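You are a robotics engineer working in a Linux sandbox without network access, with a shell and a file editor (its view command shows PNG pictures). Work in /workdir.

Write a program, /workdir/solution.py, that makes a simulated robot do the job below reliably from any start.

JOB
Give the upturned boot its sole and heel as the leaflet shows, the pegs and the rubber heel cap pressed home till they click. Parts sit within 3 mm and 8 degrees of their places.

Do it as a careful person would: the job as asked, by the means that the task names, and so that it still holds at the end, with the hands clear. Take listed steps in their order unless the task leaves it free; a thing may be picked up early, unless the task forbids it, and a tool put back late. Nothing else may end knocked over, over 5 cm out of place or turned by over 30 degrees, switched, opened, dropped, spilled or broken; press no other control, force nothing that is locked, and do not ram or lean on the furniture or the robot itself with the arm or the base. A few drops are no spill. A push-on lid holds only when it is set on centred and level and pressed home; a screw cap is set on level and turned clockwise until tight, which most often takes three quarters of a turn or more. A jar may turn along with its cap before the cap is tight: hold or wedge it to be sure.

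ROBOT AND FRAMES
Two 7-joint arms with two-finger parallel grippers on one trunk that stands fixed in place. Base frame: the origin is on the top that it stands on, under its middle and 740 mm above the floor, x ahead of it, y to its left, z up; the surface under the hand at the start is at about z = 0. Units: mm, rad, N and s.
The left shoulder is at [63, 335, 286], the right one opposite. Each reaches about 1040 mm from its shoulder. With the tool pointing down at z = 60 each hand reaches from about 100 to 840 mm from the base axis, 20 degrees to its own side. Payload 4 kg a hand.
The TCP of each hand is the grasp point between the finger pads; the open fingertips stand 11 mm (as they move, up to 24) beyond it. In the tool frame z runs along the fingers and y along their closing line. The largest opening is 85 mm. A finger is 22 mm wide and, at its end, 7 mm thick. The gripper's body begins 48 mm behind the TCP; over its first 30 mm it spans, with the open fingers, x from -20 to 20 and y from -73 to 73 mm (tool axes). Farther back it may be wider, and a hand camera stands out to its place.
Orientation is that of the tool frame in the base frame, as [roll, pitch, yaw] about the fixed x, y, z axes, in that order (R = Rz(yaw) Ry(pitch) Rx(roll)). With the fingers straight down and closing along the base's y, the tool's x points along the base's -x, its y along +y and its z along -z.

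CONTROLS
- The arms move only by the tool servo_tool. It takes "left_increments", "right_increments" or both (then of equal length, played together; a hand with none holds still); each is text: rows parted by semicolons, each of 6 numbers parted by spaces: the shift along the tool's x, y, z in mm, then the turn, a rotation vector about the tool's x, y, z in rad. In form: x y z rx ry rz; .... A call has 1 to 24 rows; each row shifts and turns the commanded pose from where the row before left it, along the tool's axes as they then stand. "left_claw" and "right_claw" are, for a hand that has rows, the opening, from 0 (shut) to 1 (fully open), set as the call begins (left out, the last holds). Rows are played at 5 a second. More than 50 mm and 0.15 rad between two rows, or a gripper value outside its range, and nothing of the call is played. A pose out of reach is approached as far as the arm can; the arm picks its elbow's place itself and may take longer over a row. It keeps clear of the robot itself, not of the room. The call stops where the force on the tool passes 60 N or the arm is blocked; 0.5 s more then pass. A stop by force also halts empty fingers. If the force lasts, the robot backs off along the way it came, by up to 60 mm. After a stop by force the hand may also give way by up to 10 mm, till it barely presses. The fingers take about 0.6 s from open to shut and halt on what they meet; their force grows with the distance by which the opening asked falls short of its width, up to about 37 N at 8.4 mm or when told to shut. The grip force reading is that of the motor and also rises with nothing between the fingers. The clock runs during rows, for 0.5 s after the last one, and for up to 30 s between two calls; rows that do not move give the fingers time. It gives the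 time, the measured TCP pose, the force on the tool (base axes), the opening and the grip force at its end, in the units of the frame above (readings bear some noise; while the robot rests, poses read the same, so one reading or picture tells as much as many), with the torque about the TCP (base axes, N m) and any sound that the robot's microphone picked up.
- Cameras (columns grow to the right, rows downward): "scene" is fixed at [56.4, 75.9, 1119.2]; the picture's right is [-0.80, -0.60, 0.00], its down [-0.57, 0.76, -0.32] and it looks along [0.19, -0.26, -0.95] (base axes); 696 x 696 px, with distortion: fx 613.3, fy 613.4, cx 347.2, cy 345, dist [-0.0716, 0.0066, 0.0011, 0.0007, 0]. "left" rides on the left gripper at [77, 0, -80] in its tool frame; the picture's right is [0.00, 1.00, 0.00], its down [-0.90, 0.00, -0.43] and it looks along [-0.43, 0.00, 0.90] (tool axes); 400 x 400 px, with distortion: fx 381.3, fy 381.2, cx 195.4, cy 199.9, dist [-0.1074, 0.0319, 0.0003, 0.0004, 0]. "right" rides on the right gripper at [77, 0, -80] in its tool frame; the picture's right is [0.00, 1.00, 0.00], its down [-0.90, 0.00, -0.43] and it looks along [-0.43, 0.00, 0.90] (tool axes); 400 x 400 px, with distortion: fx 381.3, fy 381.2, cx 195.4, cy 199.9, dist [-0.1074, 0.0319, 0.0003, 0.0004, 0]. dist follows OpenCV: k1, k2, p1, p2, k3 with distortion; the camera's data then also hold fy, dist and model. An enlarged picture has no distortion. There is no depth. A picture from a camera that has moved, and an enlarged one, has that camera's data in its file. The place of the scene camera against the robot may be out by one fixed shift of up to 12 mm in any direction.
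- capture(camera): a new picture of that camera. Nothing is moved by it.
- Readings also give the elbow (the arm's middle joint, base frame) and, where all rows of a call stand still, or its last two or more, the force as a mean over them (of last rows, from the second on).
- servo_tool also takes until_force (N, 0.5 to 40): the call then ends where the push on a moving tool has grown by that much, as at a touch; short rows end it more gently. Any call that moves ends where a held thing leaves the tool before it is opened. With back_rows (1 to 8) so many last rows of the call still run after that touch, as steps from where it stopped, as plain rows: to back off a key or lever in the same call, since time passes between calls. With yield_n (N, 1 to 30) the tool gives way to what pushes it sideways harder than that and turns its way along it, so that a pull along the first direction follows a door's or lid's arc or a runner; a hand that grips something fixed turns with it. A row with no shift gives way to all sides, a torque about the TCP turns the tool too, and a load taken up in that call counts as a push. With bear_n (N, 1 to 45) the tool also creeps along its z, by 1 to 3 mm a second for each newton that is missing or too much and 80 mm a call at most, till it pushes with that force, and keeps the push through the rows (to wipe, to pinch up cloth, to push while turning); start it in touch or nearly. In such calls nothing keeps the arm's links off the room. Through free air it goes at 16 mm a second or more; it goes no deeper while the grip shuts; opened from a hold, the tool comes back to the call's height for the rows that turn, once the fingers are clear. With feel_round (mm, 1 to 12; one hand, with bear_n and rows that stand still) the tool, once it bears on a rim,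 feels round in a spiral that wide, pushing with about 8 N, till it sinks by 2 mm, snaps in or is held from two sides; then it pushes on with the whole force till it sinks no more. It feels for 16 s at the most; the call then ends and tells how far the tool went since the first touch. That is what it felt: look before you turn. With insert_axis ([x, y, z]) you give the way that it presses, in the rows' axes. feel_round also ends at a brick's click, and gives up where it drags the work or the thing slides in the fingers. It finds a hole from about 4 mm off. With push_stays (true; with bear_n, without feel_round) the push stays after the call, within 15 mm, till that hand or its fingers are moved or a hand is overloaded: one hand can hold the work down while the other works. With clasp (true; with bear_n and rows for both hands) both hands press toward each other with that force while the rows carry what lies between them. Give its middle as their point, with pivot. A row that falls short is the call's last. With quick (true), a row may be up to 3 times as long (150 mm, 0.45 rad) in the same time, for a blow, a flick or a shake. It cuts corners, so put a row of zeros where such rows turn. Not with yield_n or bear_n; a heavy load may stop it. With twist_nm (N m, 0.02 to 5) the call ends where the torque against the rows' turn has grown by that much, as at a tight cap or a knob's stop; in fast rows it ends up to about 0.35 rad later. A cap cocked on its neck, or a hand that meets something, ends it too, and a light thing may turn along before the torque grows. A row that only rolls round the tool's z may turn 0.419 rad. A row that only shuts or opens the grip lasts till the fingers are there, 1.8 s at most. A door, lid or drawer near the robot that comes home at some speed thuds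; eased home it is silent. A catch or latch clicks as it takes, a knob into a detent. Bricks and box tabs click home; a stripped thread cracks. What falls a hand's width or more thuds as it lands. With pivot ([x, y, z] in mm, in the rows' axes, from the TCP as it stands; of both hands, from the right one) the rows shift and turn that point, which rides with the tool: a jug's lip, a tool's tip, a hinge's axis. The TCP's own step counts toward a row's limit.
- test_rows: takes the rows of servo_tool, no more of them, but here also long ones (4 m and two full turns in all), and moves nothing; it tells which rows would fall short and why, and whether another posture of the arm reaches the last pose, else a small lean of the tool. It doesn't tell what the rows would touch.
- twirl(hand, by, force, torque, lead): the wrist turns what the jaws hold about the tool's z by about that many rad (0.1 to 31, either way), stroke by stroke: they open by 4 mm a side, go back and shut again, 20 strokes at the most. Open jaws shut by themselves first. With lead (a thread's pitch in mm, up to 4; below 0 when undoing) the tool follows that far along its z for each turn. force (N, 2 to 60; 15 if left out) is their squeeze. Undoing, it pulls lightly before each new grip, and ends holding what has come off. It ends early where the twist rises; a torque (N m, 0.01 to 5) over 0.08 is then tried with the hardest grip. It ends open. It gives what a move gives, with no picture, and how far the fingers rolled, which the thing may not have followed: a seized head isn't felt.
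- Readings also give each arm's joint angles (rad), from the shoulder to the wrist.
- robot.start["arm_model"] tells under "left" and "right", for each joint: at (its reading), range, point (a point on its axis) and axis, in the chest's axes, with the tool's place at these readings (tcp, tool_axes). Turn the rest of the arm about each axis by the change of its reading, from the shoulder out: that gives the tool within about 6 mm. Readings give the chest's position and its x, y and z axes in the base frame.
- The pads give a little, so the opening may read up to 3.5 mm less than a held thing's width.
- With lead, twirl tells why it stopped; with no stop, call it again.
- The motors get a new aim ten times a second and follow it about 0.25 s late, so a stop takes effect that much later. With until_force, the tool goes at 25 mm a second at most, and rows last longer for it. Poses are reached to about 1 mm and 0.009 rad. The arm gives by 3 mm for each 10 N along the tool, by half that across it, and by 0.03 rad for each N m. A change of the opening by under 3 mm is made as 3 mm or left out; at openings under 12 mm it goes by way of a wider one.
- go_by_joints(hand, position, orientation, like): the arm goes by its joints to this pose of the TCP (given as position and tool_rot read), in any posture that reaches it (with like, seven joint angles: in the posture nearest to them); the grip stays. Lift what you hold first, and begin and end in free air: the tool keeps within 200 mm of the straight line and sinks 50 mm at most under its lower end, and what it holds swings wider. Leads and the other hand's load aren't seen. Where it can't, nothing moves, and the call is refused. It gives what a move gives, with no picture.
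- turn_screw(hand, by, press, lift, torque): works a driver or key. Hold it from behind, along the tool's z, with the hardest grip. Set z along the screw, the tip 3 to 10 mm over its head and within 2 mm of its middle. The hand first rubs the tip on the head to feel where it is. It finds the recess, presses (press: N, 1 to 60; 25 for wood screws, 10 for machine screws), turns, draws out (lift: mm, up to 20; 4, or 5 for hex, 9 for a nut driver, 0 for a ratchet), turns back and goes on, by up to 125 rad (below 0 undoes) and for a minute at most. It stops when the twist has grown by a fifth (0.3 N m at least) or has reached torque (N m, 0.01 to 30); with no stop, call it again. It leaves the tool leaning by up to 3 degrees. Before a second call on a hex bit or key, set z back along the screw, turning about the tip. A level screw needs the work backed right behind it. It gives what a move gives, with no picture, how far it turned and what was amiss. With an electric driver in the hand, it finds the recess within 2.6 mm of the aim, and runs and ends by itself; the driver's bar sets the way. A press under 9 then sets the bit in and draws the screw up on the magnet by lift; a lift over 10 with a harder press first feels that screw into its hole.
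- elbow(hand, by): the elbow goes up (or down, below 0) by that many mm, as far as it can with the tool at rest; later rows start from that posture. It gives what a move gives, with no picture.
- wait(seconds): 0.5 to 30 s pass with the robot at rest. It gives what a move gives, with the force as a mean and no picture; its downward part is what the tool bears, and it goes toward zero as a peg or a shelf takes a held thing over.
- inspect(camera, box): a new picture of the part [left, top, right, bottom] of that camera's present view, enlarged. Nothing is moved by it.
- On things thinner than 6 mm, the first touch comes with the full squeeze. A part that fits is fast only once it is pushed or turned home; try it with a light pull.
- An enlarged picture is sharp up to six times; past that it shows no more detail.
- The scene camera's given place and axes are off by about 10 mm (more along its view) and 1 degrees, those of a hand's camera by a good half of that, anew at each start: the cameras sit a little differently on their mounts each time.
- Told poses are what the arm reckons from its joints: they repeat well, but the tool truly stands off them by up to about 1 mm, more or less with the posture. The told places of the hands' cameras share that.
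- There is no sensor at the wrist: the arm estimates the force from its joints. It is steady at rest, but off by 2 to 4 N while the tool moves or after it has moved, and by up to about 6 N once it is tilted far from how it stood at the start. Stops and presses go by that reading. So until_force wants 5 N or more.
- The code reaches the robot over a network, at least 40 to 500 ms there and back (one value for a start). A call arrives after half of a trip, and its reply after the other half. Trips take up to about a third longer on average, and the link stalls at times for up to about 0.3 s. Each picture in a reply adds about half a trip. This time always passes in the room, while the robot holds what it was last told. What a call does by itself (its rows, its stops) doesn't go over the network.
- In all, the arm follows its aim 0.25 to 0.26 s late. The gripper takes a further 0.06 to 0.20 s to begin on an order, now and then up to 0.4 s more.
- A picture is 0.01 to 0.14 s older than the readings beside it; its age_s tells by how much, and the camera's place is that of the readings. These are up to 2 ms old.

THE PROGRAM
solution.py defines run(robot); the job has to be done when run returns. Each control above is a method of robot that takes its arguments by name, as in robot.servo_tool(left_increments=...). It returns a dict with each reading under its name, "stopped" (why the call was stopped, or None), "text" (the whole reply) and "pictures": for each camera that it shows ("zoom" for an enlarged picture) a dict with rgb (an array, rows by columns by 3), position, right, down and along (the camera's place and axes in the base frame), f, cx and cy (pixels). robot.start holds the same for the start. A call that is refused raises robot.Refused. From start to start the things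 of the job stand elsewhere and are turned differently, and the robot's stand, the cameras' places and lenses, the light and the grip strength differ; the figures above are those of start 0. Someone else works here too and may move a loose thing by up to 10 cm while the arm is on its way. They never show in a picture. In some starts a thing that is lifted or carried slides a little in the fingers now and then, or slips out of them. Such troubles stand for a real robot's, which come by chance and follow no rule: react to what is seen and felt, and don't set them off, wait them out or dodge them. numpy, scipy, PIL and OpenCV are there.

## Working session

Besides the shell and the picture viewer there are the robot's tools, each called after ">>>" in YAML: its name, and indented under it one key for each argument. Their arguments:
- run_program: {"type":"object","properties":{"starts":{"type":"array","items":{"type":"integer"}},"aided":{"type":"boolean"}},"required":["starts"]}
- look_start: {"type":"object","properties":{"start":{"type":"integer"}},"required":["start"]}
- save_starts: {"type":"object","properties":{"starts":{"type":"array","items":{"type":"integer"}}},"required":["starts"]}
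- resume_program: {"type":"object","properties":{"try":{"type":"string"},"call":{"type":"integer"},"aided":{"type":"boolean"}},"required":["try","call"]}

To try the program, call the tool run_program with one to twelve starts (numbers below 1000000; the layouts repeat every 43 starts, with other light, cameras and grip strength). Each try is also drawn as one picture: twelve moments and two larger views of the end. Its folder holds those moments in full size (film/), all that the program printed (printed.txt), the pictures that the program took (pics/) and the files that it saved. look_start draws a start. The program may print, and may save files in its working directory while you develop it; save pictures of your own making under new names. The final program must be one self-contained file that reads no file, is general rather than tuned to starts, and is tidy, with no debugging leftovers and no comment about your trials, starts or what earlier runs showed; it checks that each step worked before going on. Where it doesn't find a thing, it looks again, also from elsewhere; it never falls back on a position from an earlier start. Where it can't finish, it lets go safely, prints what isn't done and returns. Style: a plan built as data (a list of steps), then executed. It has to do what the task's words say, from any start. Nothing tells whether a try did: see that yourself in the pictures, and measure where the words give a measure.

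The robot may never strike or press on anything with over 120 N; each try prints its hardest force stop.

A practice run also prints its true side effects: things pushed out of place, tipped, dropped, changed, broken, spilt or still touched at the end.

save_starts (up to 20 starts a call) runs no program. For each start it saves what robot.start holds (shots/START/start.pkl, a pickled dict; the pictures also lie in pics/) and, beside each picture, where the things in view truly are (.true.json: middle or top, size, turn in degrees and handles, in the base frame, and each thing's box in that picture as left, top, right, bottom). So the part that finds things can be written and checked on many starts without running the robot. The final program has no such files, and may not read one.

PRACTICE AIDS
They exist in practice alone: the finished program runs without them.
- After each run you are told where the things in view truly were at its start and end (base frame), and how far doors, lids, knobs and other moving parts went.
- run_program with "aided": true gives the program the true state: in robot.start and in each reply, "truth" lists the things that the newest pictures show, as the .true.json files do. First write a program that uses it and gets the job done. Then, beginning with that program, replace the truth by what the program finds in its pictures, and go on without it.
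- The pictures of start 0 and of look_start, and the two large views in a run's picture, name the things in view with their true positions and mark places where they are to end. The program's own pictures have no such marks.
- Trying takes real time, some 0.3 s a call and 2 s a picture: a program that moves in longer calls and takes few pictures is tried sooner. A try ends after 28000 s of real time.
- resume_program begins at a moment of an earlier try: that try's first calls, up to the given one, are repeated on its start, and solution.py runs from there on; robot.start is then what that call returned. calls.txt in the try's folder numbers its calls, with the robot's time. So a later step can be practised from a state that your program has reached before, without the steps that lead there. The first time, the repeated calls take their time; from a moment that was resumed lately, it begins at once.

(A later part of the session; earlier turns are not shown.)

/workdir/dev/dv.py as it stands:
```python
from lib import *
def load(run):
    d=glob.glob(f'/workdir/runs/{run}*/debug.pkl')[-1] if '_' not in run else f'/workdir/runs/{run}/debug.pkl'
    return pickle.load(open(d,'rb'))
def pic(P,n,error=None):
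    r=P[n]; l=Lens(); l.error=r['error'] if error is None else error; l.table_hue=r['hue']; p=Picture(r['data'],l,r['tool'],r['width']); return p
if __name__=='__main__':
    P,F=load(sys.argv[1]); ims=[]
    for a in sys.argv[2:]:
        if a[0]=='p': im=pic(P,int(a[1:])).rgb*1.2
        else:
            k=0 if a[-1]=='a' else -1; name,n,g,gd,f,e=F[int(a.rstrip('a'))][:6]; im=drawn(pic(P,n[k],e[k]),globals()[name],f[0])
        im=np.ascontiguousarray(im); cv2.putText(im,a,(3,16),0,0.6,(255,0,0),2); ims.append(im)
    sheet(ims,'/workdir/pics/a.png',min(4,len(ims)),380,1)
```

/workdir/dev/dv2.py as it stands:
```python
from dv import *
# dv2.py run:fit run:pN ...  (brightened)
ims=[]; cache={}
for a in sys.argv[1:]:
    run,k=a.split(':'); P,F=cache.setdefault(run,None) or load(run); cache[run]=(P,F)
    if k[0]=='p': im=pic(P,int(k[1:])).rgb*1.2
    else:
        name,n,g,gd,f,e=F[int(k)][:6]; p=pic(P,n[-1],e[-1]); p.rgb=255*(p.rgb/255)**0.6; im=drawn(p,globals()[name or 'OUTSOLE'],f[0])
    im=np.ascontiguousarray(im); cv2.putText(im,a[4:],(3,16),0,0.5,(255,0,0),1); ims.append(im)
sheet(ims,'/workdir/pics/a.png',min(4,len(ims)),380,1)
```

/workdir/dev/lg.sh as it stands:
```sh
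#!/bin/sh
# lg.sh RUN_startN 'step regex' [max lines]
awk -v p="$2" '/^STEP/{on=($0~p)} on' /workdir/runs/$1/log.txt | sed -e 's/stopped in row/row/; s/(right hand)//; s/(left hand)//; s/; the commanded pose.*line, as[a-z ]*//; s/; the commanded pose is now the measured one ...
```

View /workdir/pics/a.png

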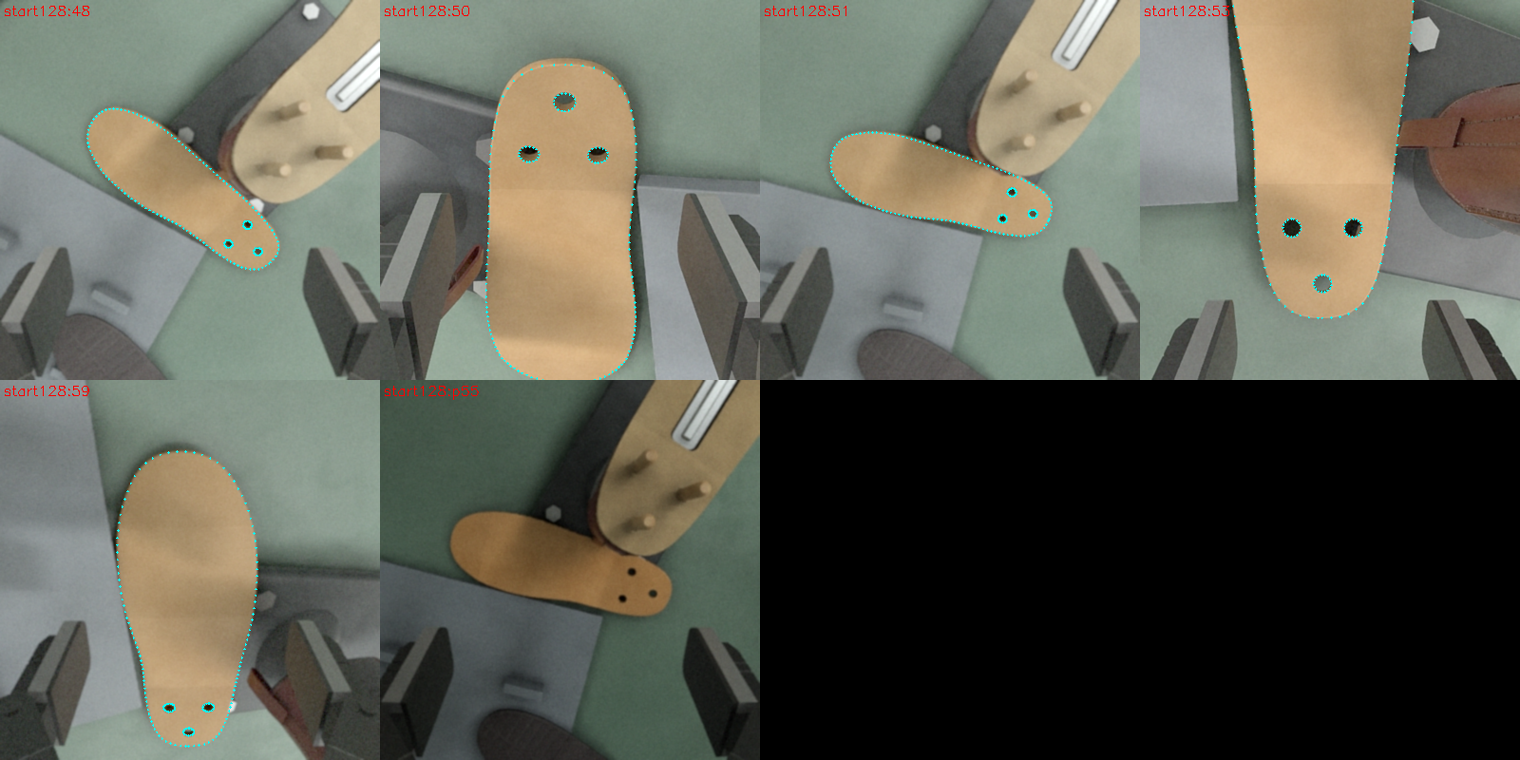

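```bash
cd /workdir; dev/lg.sh 071_start119 'leather midsole' 60 220; grep -n "LEFT" runs/071_start119/log.txt | head
```

```text
STEP leather midsole call 174
 r travel t421 #175 [193.6 124.6 191.7] err [-0.22 0.1 -0.02 -0.13 0.05 0.1 ] w51.2/0 F[-1. 1. 0.] 
 r line t423 #176 [193.6 124.6 191.7] err [-0.47 0.15 0.11 -0.04 0.05 0.2 ] w85.2/0 F[-1. 1. 0.] {'opening': 85.0} 
 fit46 MIDSOLE p[49] (248.93 200.92 -2.54 | 0.67 -2.21 -130.75) sup 1.00 moved [-2.47 0.46 -0.57 0.69 -2.2 1.26]
 fit47 MIDSOLE p[50] (248.93 200.97 -2.40 | 0.57 -2.21 -130.76) sup 1.00 moved [-0.03 -0.03 0.15 -0.09 -0.01 -0.01]
 grip right (23.27 -0.21 20.83 | 180.00 -10.00 180.00) pitch 10 cost 0.5 side 1 cpu 0.1
 r travel t427 #179 [229.7 180. 66.9] err [ 0.84 -0.12 -0.12 -0.02 0.01 -0.05] w85.2/0 F[-0. 1. 1.] 
 r line t429 #180 [229.7 180. 66.9] err [ 0.51 -0.01 0.14 -0.02 0.01 -0.05] w61.2/0 F[-0. 1. 1.] {'opening': 61.2} 
 fit48 MIDSOLE p[50, 51] (248.95 200.43 -1.75 | 0.58 -1.82 -130.68) sup 1.00 moved [ 0.53 0.51 -0.83 0.01 0.39 0.08]
 r line t432 #182 [231.5 181.1 46.1] err [ 0.03 0.32 0.42 0.1 0.13 -0.02] w61.2/0 F[-0. -0. 1.] u15 
 r line t434 #183 [233.9 183.6 22.3] err [ 0.15 -0.01 0.07 -0.02 0.01 -0.02] w61.2/0 F[-2. 2. -0.] u8 
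 r line t436 #184 [233.9 183.6 22.3] err [ 0.22 -0.14 -0.32 0.1 0.01 -0.02] w52.0/44 F[-1. 2. 1.] {'opening': 32.2} 
 r line t437 #185 [233.9 183.6 32.3] err [-0.43 -0.05 0.09 -0.02 0.01 -0.02] w52.0/44 F[-0. 1. -3.] 
 r line t439 #186 [263.9 183.6 45.3] err [-0.48 -0.13 -0.02 0.1 0.01 -0.02] w52.0/44 F[-2. 1. -1.] u15 
 r line t441 #187 [263.9 183.6 67.3] err [-1.05 0.4 -0.3 0.1 0.01 -0.02] w52.0/43 F[ 0. 2. -2.] 
 fit49 MIDSOLE p[52] (279.15 199.22 43.38 | 1.01 -1.72 -130.81) sup 0.99 moved [-0.42 0.14 0.22 0.43 0.1 -0.13]
 r travel t449 #190 [ 82.2 84.7 212.1] err [ 0.26 0.08 0.18 -0.15 0.17 0.02] w52.0/44 F[-0. 1. -2.] 
 fit50 MIDSOLE p[53] (65.86 102.06 189.02 | 0.24 0.76 -45.14) sup 0.98 moved [ 0.23 -0.09 -0.43 0.09 0.59 -0.03]
 r line t450 #192 [ 82.1 85.1 195. ] err [ 1.49 0.11 -9.09 0.09 0.3 0.03] w32.4/0 F[-2. 1. -1.] u10 row 2 : the held thing left the tool 
>>> leather midsole: the right hand was stopped on its way: row 2 : the held thing left the tool
 r travel t454 #194 [119. 38.4 333.9] err [ 0.05 0.11 -0.45 -0.06 -0. 0.08] w32.4/0 F[1. 1. 1.] 
 r line t456 #195 [119. 38.4 333.9] err [ 0.21 0.09 0.04 -0.08 -0. -0.03] w85.2/0 F[ 0. -0. -0.] {'opening': 85.0} 
 r travel t462 #197 [152.3 157.8 159.6] err [-0.45 0.41 0.3 -0.11 0.18 -0.2 ] w85.2/0 F[ 0. 1. -1.] 
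 r travel t467 #199 [194. 121.2 191.7] err [-0.03 0.1 -0.26 -0.1 -0.12 -0.28] w85.2/0 F[-1. 2. -1.] 
 r travel t474 #201 [113.9 -28.4 187.2] err [-0.21 -0.32 0.31 0.09 0. 0.23] w85.2/0 F[ 1. 2. -1.] 
 fit51 MIDSOLE p[57] (114.91 -112.23 -23.08 | 0.36 -9.55 114.39) sup 0.30 moved [ 4.13 6.55 -11.12 -0.1 -9.56 -5.57]
 fit52 MIDSOLE p[57] (83.67 5.97 39.11 | -52.21 41.86 -91.17) sup 0.32 moved [ 12.97 -6.28 -21.38 -37.38 50.62 -8.93]
 fit53 MIDSOLE p[57] (123.52 -110.93 -20.33 | -11.87 -14.82 114.79) sup 0.23 moved [ -1.69 1.49 -1.38 -13.29 2.88 -4.75]
 fit54 MIDSOLE p[57] (61.04 20.51 -7.10 | -1.36 -8.86 -66.46) sup 0.16 moved [ 7.56 -1.29 1.75 -2.81 8.39 -6.2 ]
 fit55 MIDSOLE p[57] (124.48 -114.60 12.76 | -8.61 11.27 116.19) sup 0.35 moved [ 2.26 3.31 -3.79 -7.67 -5.63 -4.13]
 fit56 MIDSOLE p[57] (82.02 7.59 67.14 | 1.92 49.32 -77.12) sup 0.39 moved [ 8.45 0.74 4.71 11.37 31.66 -15.04]
 fit57 None p[57] (127.53 -113.58 -2.42 | -6.94 -11.21 119.29) sup 0.30 moved [ 0.5 0.11 -1.72 -6.99 -11.15 -1.38]
 fit58 None p[57] (64.16 17.40 37.81 | 0.90 20.76 -68.82) sup 0.13 moved [ 5.16 -3.49 -5.1 2.48 20.66 -8.88]
 fit59 None p[57] (124.20 -113.22 -15.71 | -10.51 -17.46 117.95) sup 0.33 moved [ -1.41 0.86 -6.34 -11.12 -0.09 -1.98]
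 fit60 None p[57] (62.64 21.10 0.99 | -14.13 -5.91 -70.00) sup 0.16 moved [ 4.86 -6.23 -7.22 -16.06 12.41 -8.38]
 fit61 None p[57] (128.12 -107.90 26.49 | -0.92 12.64 121.84) sup 0.27 moved [ 5.07 0.5 -4.43 -1.4 -4.57 1.75]
 fit62 None p[57] (67.71 18.98 44.88 | 3.04 27.40 -71.40) sup 0.24 moved [ 2.81 -1.96 -5.74 7.35 9.9 -10.83]
 r travel t478 #203 [170.5 -34.9 191.7] err [-0.42 0.1 -0.09 0.02 -0.12 0.19] w85.2/0 F[-2. 1. -1.] 
 r travel t482 #205 [106. 31.3 264.1] err [-0.03 -0.43 0.28 -0.09 0. -0.02] w85.2/0 F[-1. 1. -1.] 
 r travel t489 #209 [ 51.1 -117.5 264.1] err [ 0.26 -0.35 0.18 -0.03 0.11 0.17] w85.2/0 F[-0. 1. -0.] 
 l travel t492 #211 [260. -16.4 400. ] err [ 0.02 0.58 -0.1 0.19 0.2 0.1 ] w20.8/0 F[ 2. 1. -1.] 
 route right None cpu 3.1
 route right 8 cpu 1.3
 route right 8 cpu 1.3
 r travel t520 #219 [409.7 34.8 276.6] err [ 0.19 0.21 -0.07 0.15 -0. 0.16] w85.2/0 F[ 1. 0. -2.] 
 l travel t524 #221 [136.1 185.7 164.8] err [-0.08 0.54 0.02 0.16 0. -0.12] w20.8/0 F[ 2. 1. -0.] 
 l line t527 #222 [136.1 185.7 164.8] err [-0.08 0.41 0.13 0.16 0. -0.12] w84.8/0 F[ 2. 1. -0.] {'opening': 85.0} 
 r travel t534 #224 [ 328.7 -598.7 660. ] err [-0.03 0.07 -0.29 -0.08 -0.01 -0.02] w85.2/0 F[-0. 0. -2.] 
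 l travel t537 #225 [ 196.1 -249.2 278.8] err [ 0.22 0.19 0.03 0.02 -0.35 0.01] w84.8/0 F[ 0. 0. -1.] 
 route left None cpu 3.0
 route left None cpu 2.9
 route left 6 cpu 1.8
 route left 6 cpu 1.8
 l travel t563 #232 [-186. 178.5 278.8] err [-0.09 -0.32 0.34 -0.13 -0. 0.11] w84.8/0 F[ 2. 3. -2.] 
 l travel t570 #234 [-125.6 316.2 265.3] err [ 0.04 -0.58 -0.43 -0.09 -0. 0.23] w84.8/0 F[1. 2. 0.] 
 route left 5 cpu 0.7
 route left 5 cpu 0.7
 l travel t590 #240 [348.5 262.2 265.3] err [ 0.23 0.17 0.27 -0.09 -0.11 -0.27] w84.8/0 F[ 1. 1. -2.] 
 r travel t595 #242 [ 390.7 -205.8 276.6] err [ 0.19 -0.45 0.14 -0.28 0.11 0.2 ] w85.2/0 F[-0. 1. -0.] 
 r travel t600 #244 [ 389.1 -140. 660. ] err [-0.14 0.08 -0.25 0.09 0.11 -0.15] w85.2/0 F[-0. 1. 0.] 
```

View /workdir/runs/071_start119/film.png

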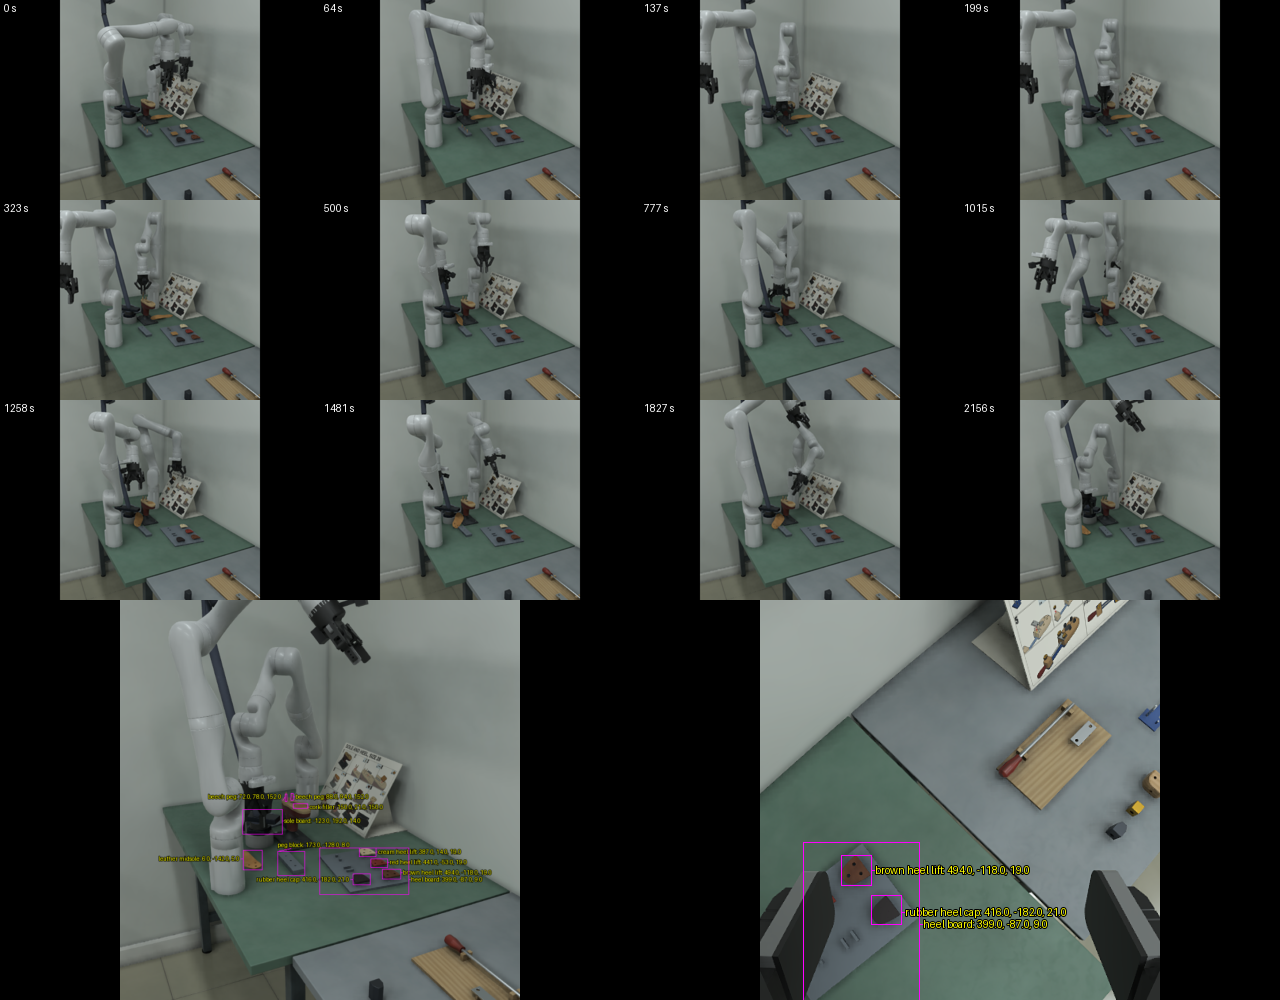

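```bash
cd /workdir/dev; grep -n "MIDSOLE p\[.*sup \(0\.[6-9]\|1\.\)\|None p\[.*sup \(0\.[6-9]\|1\.\)\|>>>" ../runs/071_start119/log.txt | tail -32 | cut -c1-170; python3 dv2.py 071_start119:p54 071_start119:p55 071_start119:p56 071_start119:p57 071_start119:p58 071_start119:p59 071_start119:p60 071_start119:p61; cat p3_vision.py
```

```text
50:>>> peg 1: probe [-1.4  0. ]
94:>>> peg 3: the left arm has no free way
99:>>> peg 3: the left arm has no free way
101:>>> peg 3: set_down
106:>>> peg 3: attempt returned False
178:   fit46 MIDSOLE p[49] (248.93 200.92 -2.54 | 0.67 -2.21 -130.75) sup 1.00 moved [-2.47  0.46 -0.57  0.69 -2.2   1.26]
179:   fit47 MIDSOLE p[50] (248.93 200.97 -2.40 | 0.57 -2.21 -130.76) sup 1.00 moved [-0.03 -0.03  0.15 -0.09 -0.01 -0.01]
183:   fit48 MIDSOLE p[50, 51] (248.95 200.43 -1.75 | 0.58 -1.82 -130.68) sup 1.00 moved [ 0.53  0.51 -0.83  0.01  0.39  0.08]
190:   fit49 MIDSOLE p[52] (279.15 199.22 43.38 | 1.01 -1.72 -130.81) sup 0.99 moved [-0.42  0.14  0.22  0.43  0.1  -0.13]
192:   fit50 MIDSOLE p[53] (65.86 102.06 189.02 | 0.24 0.76 -45.14) sup 0.98 moved [ 0.23 -0.09 -0.43  0.09  0.59 -0.03]
194:>>> leather midsole: the right hand was stopped on its way: stopped in row 2 (right hand): the held thing left the tool; the commanded pose is now the measured one
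248:>>> leather midsole: it was not found
303:>>> leather midsole: it was not found
360:>>> leather midsole: it was not found
417:>>> leather midsole: it was not found
478:>>> leather midsole: it was not found
496:   fit123 MIDSOLE p[176] (76.39 -126.74 -1.41 | 0.59 -1.77 88.26) sup 0.95 moved [ 0.11  0.84 -0.03  0.57 -1.78 -1.73]
497:   fit124 MIDSOLE p[177] (76.66 -126.72 -0.82 | 0.58 -1.60 88.36) sup 0.95 moved [ 0.07 -0.11  0.35 -0.01  0.17  0.11]
503:   fit125 MIDSOLE p[177, 178] (76.31 -125.18 0.03 | 0.45 -1.17 88.65) sup 0.96 moved [ 1.63  0.82  0.2  -0.12  0.43  0.29]
510:   fit126 MIDSOLE p[179] (90.97 -151.08 45.07 | 0.42 -0.67 88.66) sup 0.99 moved [-0.12  0.23 -0.85 -0.03  0.51  0.  ]
513:>>> leather midsole: the left arm has no free way
514:>>> leather midsole: set_down
522:>>> Not done: leather midsole, rubber outsole, brown heel lift, cream heel lift, red heel lift, alignment of the soles, rubber heel cap.


# ------------------------------------------------------------------------------------------------------------ vision

# A measured pose, its covariance (shift and turn about the shape's middle), the share of the shape's edges that were
# found, and how far they lie off in the last picture.
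Fit = namedtuple("Fit", "pose doubt support misfit")
Hint = namedtuple("Hint", "score pose")


def fingertip(width):
    """How far the fingertips stand beyond the TCP at an opening."""
    return np.sqrt(57.15 ** 2 - (width / 2 - 5.3) ** 2) - 32.5


def camera_pose(data):
    axes = np.c_[data["right"], data["down"], data["along"]]
    return pose(Rotation.from_matrix(axes).as_matrix(), data["position"])


def shades(rgb):
    """log(red / green), log(blue / green) and log(green) of colours."""
    logs = np.log(np.maximum(rgb, 0) + 4)
    return np.stack([logs[..., 0] - logs[..., 1], logs[..., 2] - logs[..., 1], logs[..., 1]], axis=-1)


class Lens:
    """What is learned about one camera: the error of its mount and the hue in which it shows the table."""

    def __init__(self):
        self.error = np.eye(4)
        self.hues = np.empty((0, 2))
        self.table_hue = np.array([-0.2, -0.1])

    def learn_hue(self, picture):
        hues = picture.shades[::6, ::6, :2].reshape(-1, 2)
        self.hues = np.vstack([self.hues, hues[(hues[:, 0] < -0.06) & (hues[:, 1] < 0.04)]])
        if len(self.hues) > 400:
            greenness = -self.hues.sum(1)
            self.table_hue = np.median(self.hues[greenness >= np.percentile(greenness, 70)], axis=0)
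            for _ in range(4):
                self.table_hue = self.hues[length(self.hues - self.table_hue) < 0.06].mean(0)


class Picture:
    """One picture with its camera's geometry. tool and width place the fingers; balls stand for arms in the view."""

    def __init__(self, data, lens, tool=None, width=None, balls=np.empty((0, 4))):
        self.lens, self.tool, self.width = lens, tool, width
        self.told = camera_pose(data)
        self.focal = np.array([data["f"], data.get("fy", data["f"])])
        self.centre = np.array([data["cx"], data["cy"]]) - 0.5
        self.distortion = np.array(data.get("dist", np.zeros(5)))
        self.rgb = cv2.GaussianBlur(np.float32(data["rgb"]), (0, 0), 0.6)
        self.shades = shades(cv2.GaussianBlur(self.rgb, (0, 0), 0.8))
        grid = np.stack(np.meshgrid(*[np.linspace(0, len(self.rgb) - 1, 80)] * 2), axis=-1)
        rays, offsets = self.rays(grid), balls[:, :3] - self.camera[:3, 3]
        hidden = self.behind_fingers(self.camera[:3, 3] + 300 * rays)
        hidden |= np.any(rays @ offsets.T > np.sqrt(np.maximum(length(offsets) ** 2 - balls[:, 3] ** 2, 0)), axis=1)
        self.clear = cv2.resize(np.float32(~hidden).reshape(80, 80), self.rgb.shape[1::-1])

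    @property
    def camera(self):
        return self.told @ self.lens.error

    def project(self, points):
        """Pixels of points; those far off the view come out as -1."""
        local = apply(inverse(self.camera), points)
        depth = np.maximum(local[..., 2], 1e-3)
        x, y = local[..., 0] / depth, local[..., 1] / depth
        (k1, k2, p1, p2, _), r = self.distortion, x * x + y * y
        gain = 1 + k1 * r + k2 * r * r
        flat = np.stack([x * gain + 2 * p1 * x * y + p2 * (r + 2 * x * x),
                         y * gain + 2 * p2 * x * y + p1 * (r + 2 * y * y)], axis=-1)
        return np.where((r < 1.2)[..., None], flat * self.focal + self.centre, -1).astype(np.float32)

    def behind_fingers(self, points):
        hidden = np.zeros(points.shape[:-1], bool)
        if self.tool is not None:
            eye = apply(inverse(self.tool), self.camera[:3, 3])
            rays = apply(inverse(self.tool), points) - eye + 1e-6
            half, tip = self.width / 2, fingertip(self.width)
            for side, (deep, low) in product((1, -1), ((9, tip + 0.7), (16, tip - 5), (30, tip - 32))):
                corners = np.array([[-12, side * (half - 0.3), -60], [12, side * (half + deep), low]]) - eye
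                first, second = corners[0] / rays, corners[1] / rays
                enter, leave = np.minimum(first, second).max(-1), np.maximum(first, second).min(-1)
                hidden |= (enter < leave) & (enter < 1)
        return hidden

    def sample(self, image, points):
        """The values of an image of this picture at a grid of points, and which of the points are in the frame."""
        pixels = self.project(points)
        inside = np.all((pixels >= 0) & (pixels <= np.array(image.shape[1::-1]) - 1), axis=-1)
        values = cv2.remap(image, pixels.reshape(len(points), -1, 2), None, cv2.INTER_LINEAR)
        return values.reshape(points.shape[:-1] + image.shape[2:]), inside

    def table(self):
        """Which pixels show the table."""
        return (length(self.shades[..., :2] - self.lens.table_hue) < 0.06) & (self.clear > 0.9)

    def likeness(self, colour):
        """How well each pixel matches a colour, from 0 to 1. A shiny one also counts by standing out from its ground."""
        misfit = hue_misfit = (length(self.shades[..., :2] - self.lens.table_hue - colour[:2]) / colour.hue_spread) ** 2
        table = self.table()
        if table.mean() > 0.04:
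            light = self.shades[..., 2] - np.median(self.shades[..., 2][table])
            misfit = hue_misfit + ((light - colour.light) / colour.light_spread) ** 2
        glare = (self.rgb.min(-1) > 225) & (colour.light > 0.35)
        match = np.maximum(1 / (1 + (misfit / 2) ** 2), 0.8 * glare)
        if colour.shiny:
            change = self.shades - shades(np.float32(cv2.medianBlur(np.uint8(self.rgb), 61)))
            contrast = (length(change[..., :2]) / 0.05) ** 2 + (np.maximum(change[..., 2], 0) / 0.1) ** 2
            match = (match + np.maximum(1 / (1 + (hue_misfit / 3.3) ** 2), glare) * contrast / (1 + contrast)) / 2
        return np.float32(match * self.clear)

    def rays(self, pixels):
        matrix = np.array([[self.focal[0], 0, self.centre[0]], [0, self.focal[1], self.centre[1]], [0, 0, 1]])
        flat = cv2.undistortPoints(np.float64(pixels).reshape(-1, 1, 2), matrix, self.distortion).reshape(-1, 2)
        return unit(np.c_[flat, np.ones(len(flat))]) @ self.camera[:3, :3].T

    def ground(self, mask, height=0.0):
        """Where the rays of the marked pixels meet a level plane; those that run nearly level are left out."""
        rays, eye = self.rays(np.argwhere(mask)[:, ::-1]) if mask.any() else np.empty((0, 3)), self.camera[:3, 3]
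        rays = rays[rays[:, 2] < -0.3]
        return eye + rays * ((height - eye[2]) / rays[:, 2:])

    def trace(self, shape, frame, reach, keep):
        """Looks across each edge of a posed shape for where the shape's own colour ends.

        Gives the edge points and their directions across the view, how far out the edge was found, how far out the
        foot of its wall would show, how distinct it is, and the size of a pixel.
        """
        eye = apply(inverse(frame), self.camera[:3, 3])
        points, tangents, outward, walls = shape.edges(eye)
        across = unit(np.cross(tangents, points - eye))
        across *= np.sign(np.sum(across * outward, axis=1))[:, None]
        foot = np.maximum(-walls * across[:, 2], 0)
        pixel = length(shape.middle - eye) / self.focal[0]
        step = max(pixel / 2, reach / 16)
        offsets = np.arange(-reach - 7 * step, reach + foot.max() + 7 * step, step)
        lines = points[:, None] + offsets[:, None] * across[:, None]
        strips = lines[:, :, None] + np.linspace(-1, 1, 5)[:, None] * max(pixel, 0.6) * tangents[:, None, None]
        colours, inside = self.sample(self.rgb, apply(frame, strips))
        profile = colours.mean(2)

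        def in_view(spots):
            return ~self.behind_fingers(apply(frame, spots)) & keep(spots)

        own, shown = self.sample(self.rgb, apply(frame, shape.inner)[:, None])
        shown = shown[:, 0] & in_view(shape.inner)
        seen = inside.all((1, 2)) & in_view(points) & in_view(points + (0.4 + pixel) * across) & (shown.sum() > 3)
        if not seen.any():
            return np.empty((0, 10))
        change = np.log(profile + 10) - np.log(np.median(own[shown, 0], axis=0) + 10)
        light = change.mean(-1, keepdims=True)
        change = (change - light) / 0.11 + light / shape.shading
        rise = length(gaussian_filter1d(change, 2.0, axis=1, order=1, mode="nearest"))
        rise = rise / np.hypot(1, rise / 0.25) / (1 + np.sum(np.roll(change, 5, axis=1) ** 2, axis=-1))
        astray = offsets - np.clip(offsets, 0, foot[:, None])
        peak = (rise * np.exp(-(astray / (reach + step)) ** 2))[:, 5:-7].argmax(1) + 5
        rows = np.arange(len(points))
        distinct = np.clip(rise[rows, peak] / 0.04, 0, 1)
        slope = length(gaussian_filter1d(profile, 2.0, axis=1, order=1, mode="nearest"))
        for _ in range(4):
            peak = peak - 1 + slope[rows[:, None], peak[:, None] + [-1, 0, 1]].argmax(1)
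        before, top, after = slope[rows[:, None], peak[:, None] + [-1, 0, 1]].T
        found = offsets[peak] + step * np.clip((after - before) / np.maximum(4 * top - 2 * (before + after), 1e-6), -1, 1)
        return np.c_[points, across, found, foot, distinct, np.full(len(points), pixel)][seen]


def everywhere(points):
    return np.ones(points.shape[:-1], bool)


def doubt(x, y, z, roll, pitch, yaw):
    return np.diag(np.square([x, y, z, roll, pitch, yaw]))


def doubt_at(frame, spread):
    """A covariance of shift and turn as it shows in another frame of the same rigid body."""
    rotation, position = frame[:3, :3].T, frame[:3, 3]
    change = np.block([[rotation, rotation @ np.cross(position, np.eye(3))], [np.zeros((3, 3)), rotation]])
    return change @ spread @ change.T


def fit(shape, pictures, guess, guess_doubt, reach=4.0, keep=everywhere):
    """The pose near a guess that lays a shape's edges on those in some pictures. keep picks the points that can show.

    The last picture counts as exact. The others may be shifted against it by what an arm errs, and the shape may show
    a little fatter or thinner than it is. The support is that of the picture which agrees least.
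    """
    about, frame, earlier = move(*shape.middle), guess, pictures[:-1]
    slack = [0.12] + [0.4 if picture.lens is pictures[-1].lens else 1.5 for picture in earlier for _ in range(3)]
    prior = block_diag(np.linalg.inv(guess_doubt), np.diag(1 / np.square(slack)))
    step = np.zeros(len(prior))
    for round_ in range(9):
        span = max(reach * 0.68 ** round_, max(slack) + 0.4)
        traces = [picture.trace(shape, frame, span, keep) for picture in pictures]
        if min(map(len, traces)) < 6:
            return Fit(guess, guess_doubt, 0.0, np.inf)
        edges, source = np.vstack(traces), np.repeat(np.arange(len(traces)), [len(trace) for trace in traces])
        points, across, (found, foot, distinct, pixel) = edges[:, :3], edges[:, 3:6], edges[:, 6:].T
        slopes = np.column_stack([across, np.cross(points - shape.middle, across), np.ones(len(edges))]
                                 + [across * (source == index)[:, None] for index in range(len(earlier))])
        noise = 0.08 + 0.25 * pixel
        trust = np.minimum(1, 30 / np.bincount(source)[source]) * distinct / noise ** 2
        drift = np.r_[gap(guess @ about, frame @ about), np.zeros(len(slack))]
        step[:6] = 0
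        for scale in span * np.array([0.8, 0.5, 0.3, 0.3]):
            miss = found - slopes @ step
            miss -= np.clip(miss, 0, foot) if round_ < 2 else foot * (miss > foot / 2)
            weights = trust / (1 + (miss / np.maximum(scale, 1.5 * noise)) ** 2) ** 2
            firmness = slopes.T @ (weights[:, None] * slopes) + prior
            step += np.linalg.solve(firmness, slopes.T @ (weights * miss) - prior @ (drift + step))
        frame = frame @ about @ nudge(step[:6]) @ inverse(about)
    agrees = (np.abs(miss) < 3 * noise) & (distinct > 0.5)
    return Fit(frame, np.linalg.inv(firmness)[:6, :6], np.min(np.bincount(source, agrees) / np.bincount(source)),
               np.minimum(np.abs(miss), 0.4)[source == len(earlier)].mean())


def relief(picture, frame, half_length, half_width):
    """How uneven the brightness is across a strip round the origin of a frame."""
    across = np.linspace(-1, 1, 60)
    strip = [[(x, y * half_width, 0) for x in np.linspace(-half_length, half_length, 30)] for y in across]
    profile = picture.sample(picture.shades, apply(frame, strip))[0][..., 2].mean(1)
    return np.std(profile - np.polyval(np.polyfit(across, profile, 2), across))


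def open_hole(picture, frame):
    """Whether a picture shows an empty peg hole at the origin of a frame."""
    circle = np.array([(np.cos(angle), np.sin(angle), 0) for angle in np.arange(12) * np.pi / 6])
    inside, around = np.median(picture.sample(picture.shades, apply(frame, [1.2 * circle, 7 * circle]))[0][..., 2], axis=1)
    return inside < around - 0.8


def spot(shape, picture, height, near=None, radius=0.0, count=3):
    """The best places for a level shape whose top is at a height, by colour: anywhere in the picture, or near a point."""
    cell = max(0.8, shape.size / 100)
    margin = shape.size / 2 + 12
    likeness = picture.likeness(shape.colour)
    if near is None:
        extent = picture.ground(cv2.blur(likeness, (3, 3)) > 0.4, height)[:, :2]
        if len(extent) < 8:
            return []
        low, high = np.maximum(extent.min(0), -700) - margin, np.minimum(extent.max(0), 850) + margin
    else:
        low, high = near[:2] - radius - margin, near[:2] + radius + margin
    if np.any(high - low < 2 * margin):
        return []
    x, y = np.meshgrid(np.arange(low[0], high[0] + cell, cell), np.arange(low[1], high[1] + cell, cell))
    plane = np.stack([x, y, np.full_like(x, height)], axis=-1)
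    view, inside = picture.sample(likeness, plane)
    view *= inside
    half = int(margin / cell)
    best, best_yaw = -1.0, 0.0
    for yaw in np.arange(0, 360, 6) * DEGREE:
        score = cv2.matchTemplate(view, stencil(shape, yaw, cell, half), cv2.TM_CCORR)
        best, best_yaw = np.maximum(score, best), np.where(score > best, yaw, best_yaw)
    hints = []
    for _ in range(count):
        _, score, _, (column, row) = cv2.minMaxLoc(best)
        place = move(*plane[row + half, column + half], yaw=best_yaw[row, column]) @ move(*-shape.middle)
        hints.append(Hint(score, place))
        cv2.circle(best, (column, row), int(0.5 * shape.size / cell), -1, -1)
    return [hint for hint in hints if hint.score > 0.15]


def stencil(shape, yaw, cell, half):
    """Weights that add up the likeness inside a turned shape and take off that around it and in its holes."""
    def filled(loops):
        mask = np.zeros((2 * half + 1, 2 * half + 1), np.uint8)
        for loop in loops:
            corners = (loop - shape.middle[:2]) @ turn(yaw * UP)[:2, :2].T / cell + half
            cv2.fillPoly(mask, [np.int32(np.round(corners * 16))], 1, shift=4)
        return mask > 0

    body, holes = filled([shape.outline]), filled(shape.holes)
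    outside = cv2.distanceTransform(np.uint8(~body), cv2.DIST_L2, 3) * cell
    ring, body = (outside > 2) & (outside < 9), body & ~holes
    return np.float32(body / body.sum() - 1.6 * ring / ring.sum() - 0.12 * holes / max(holes.sum(), 1))
```

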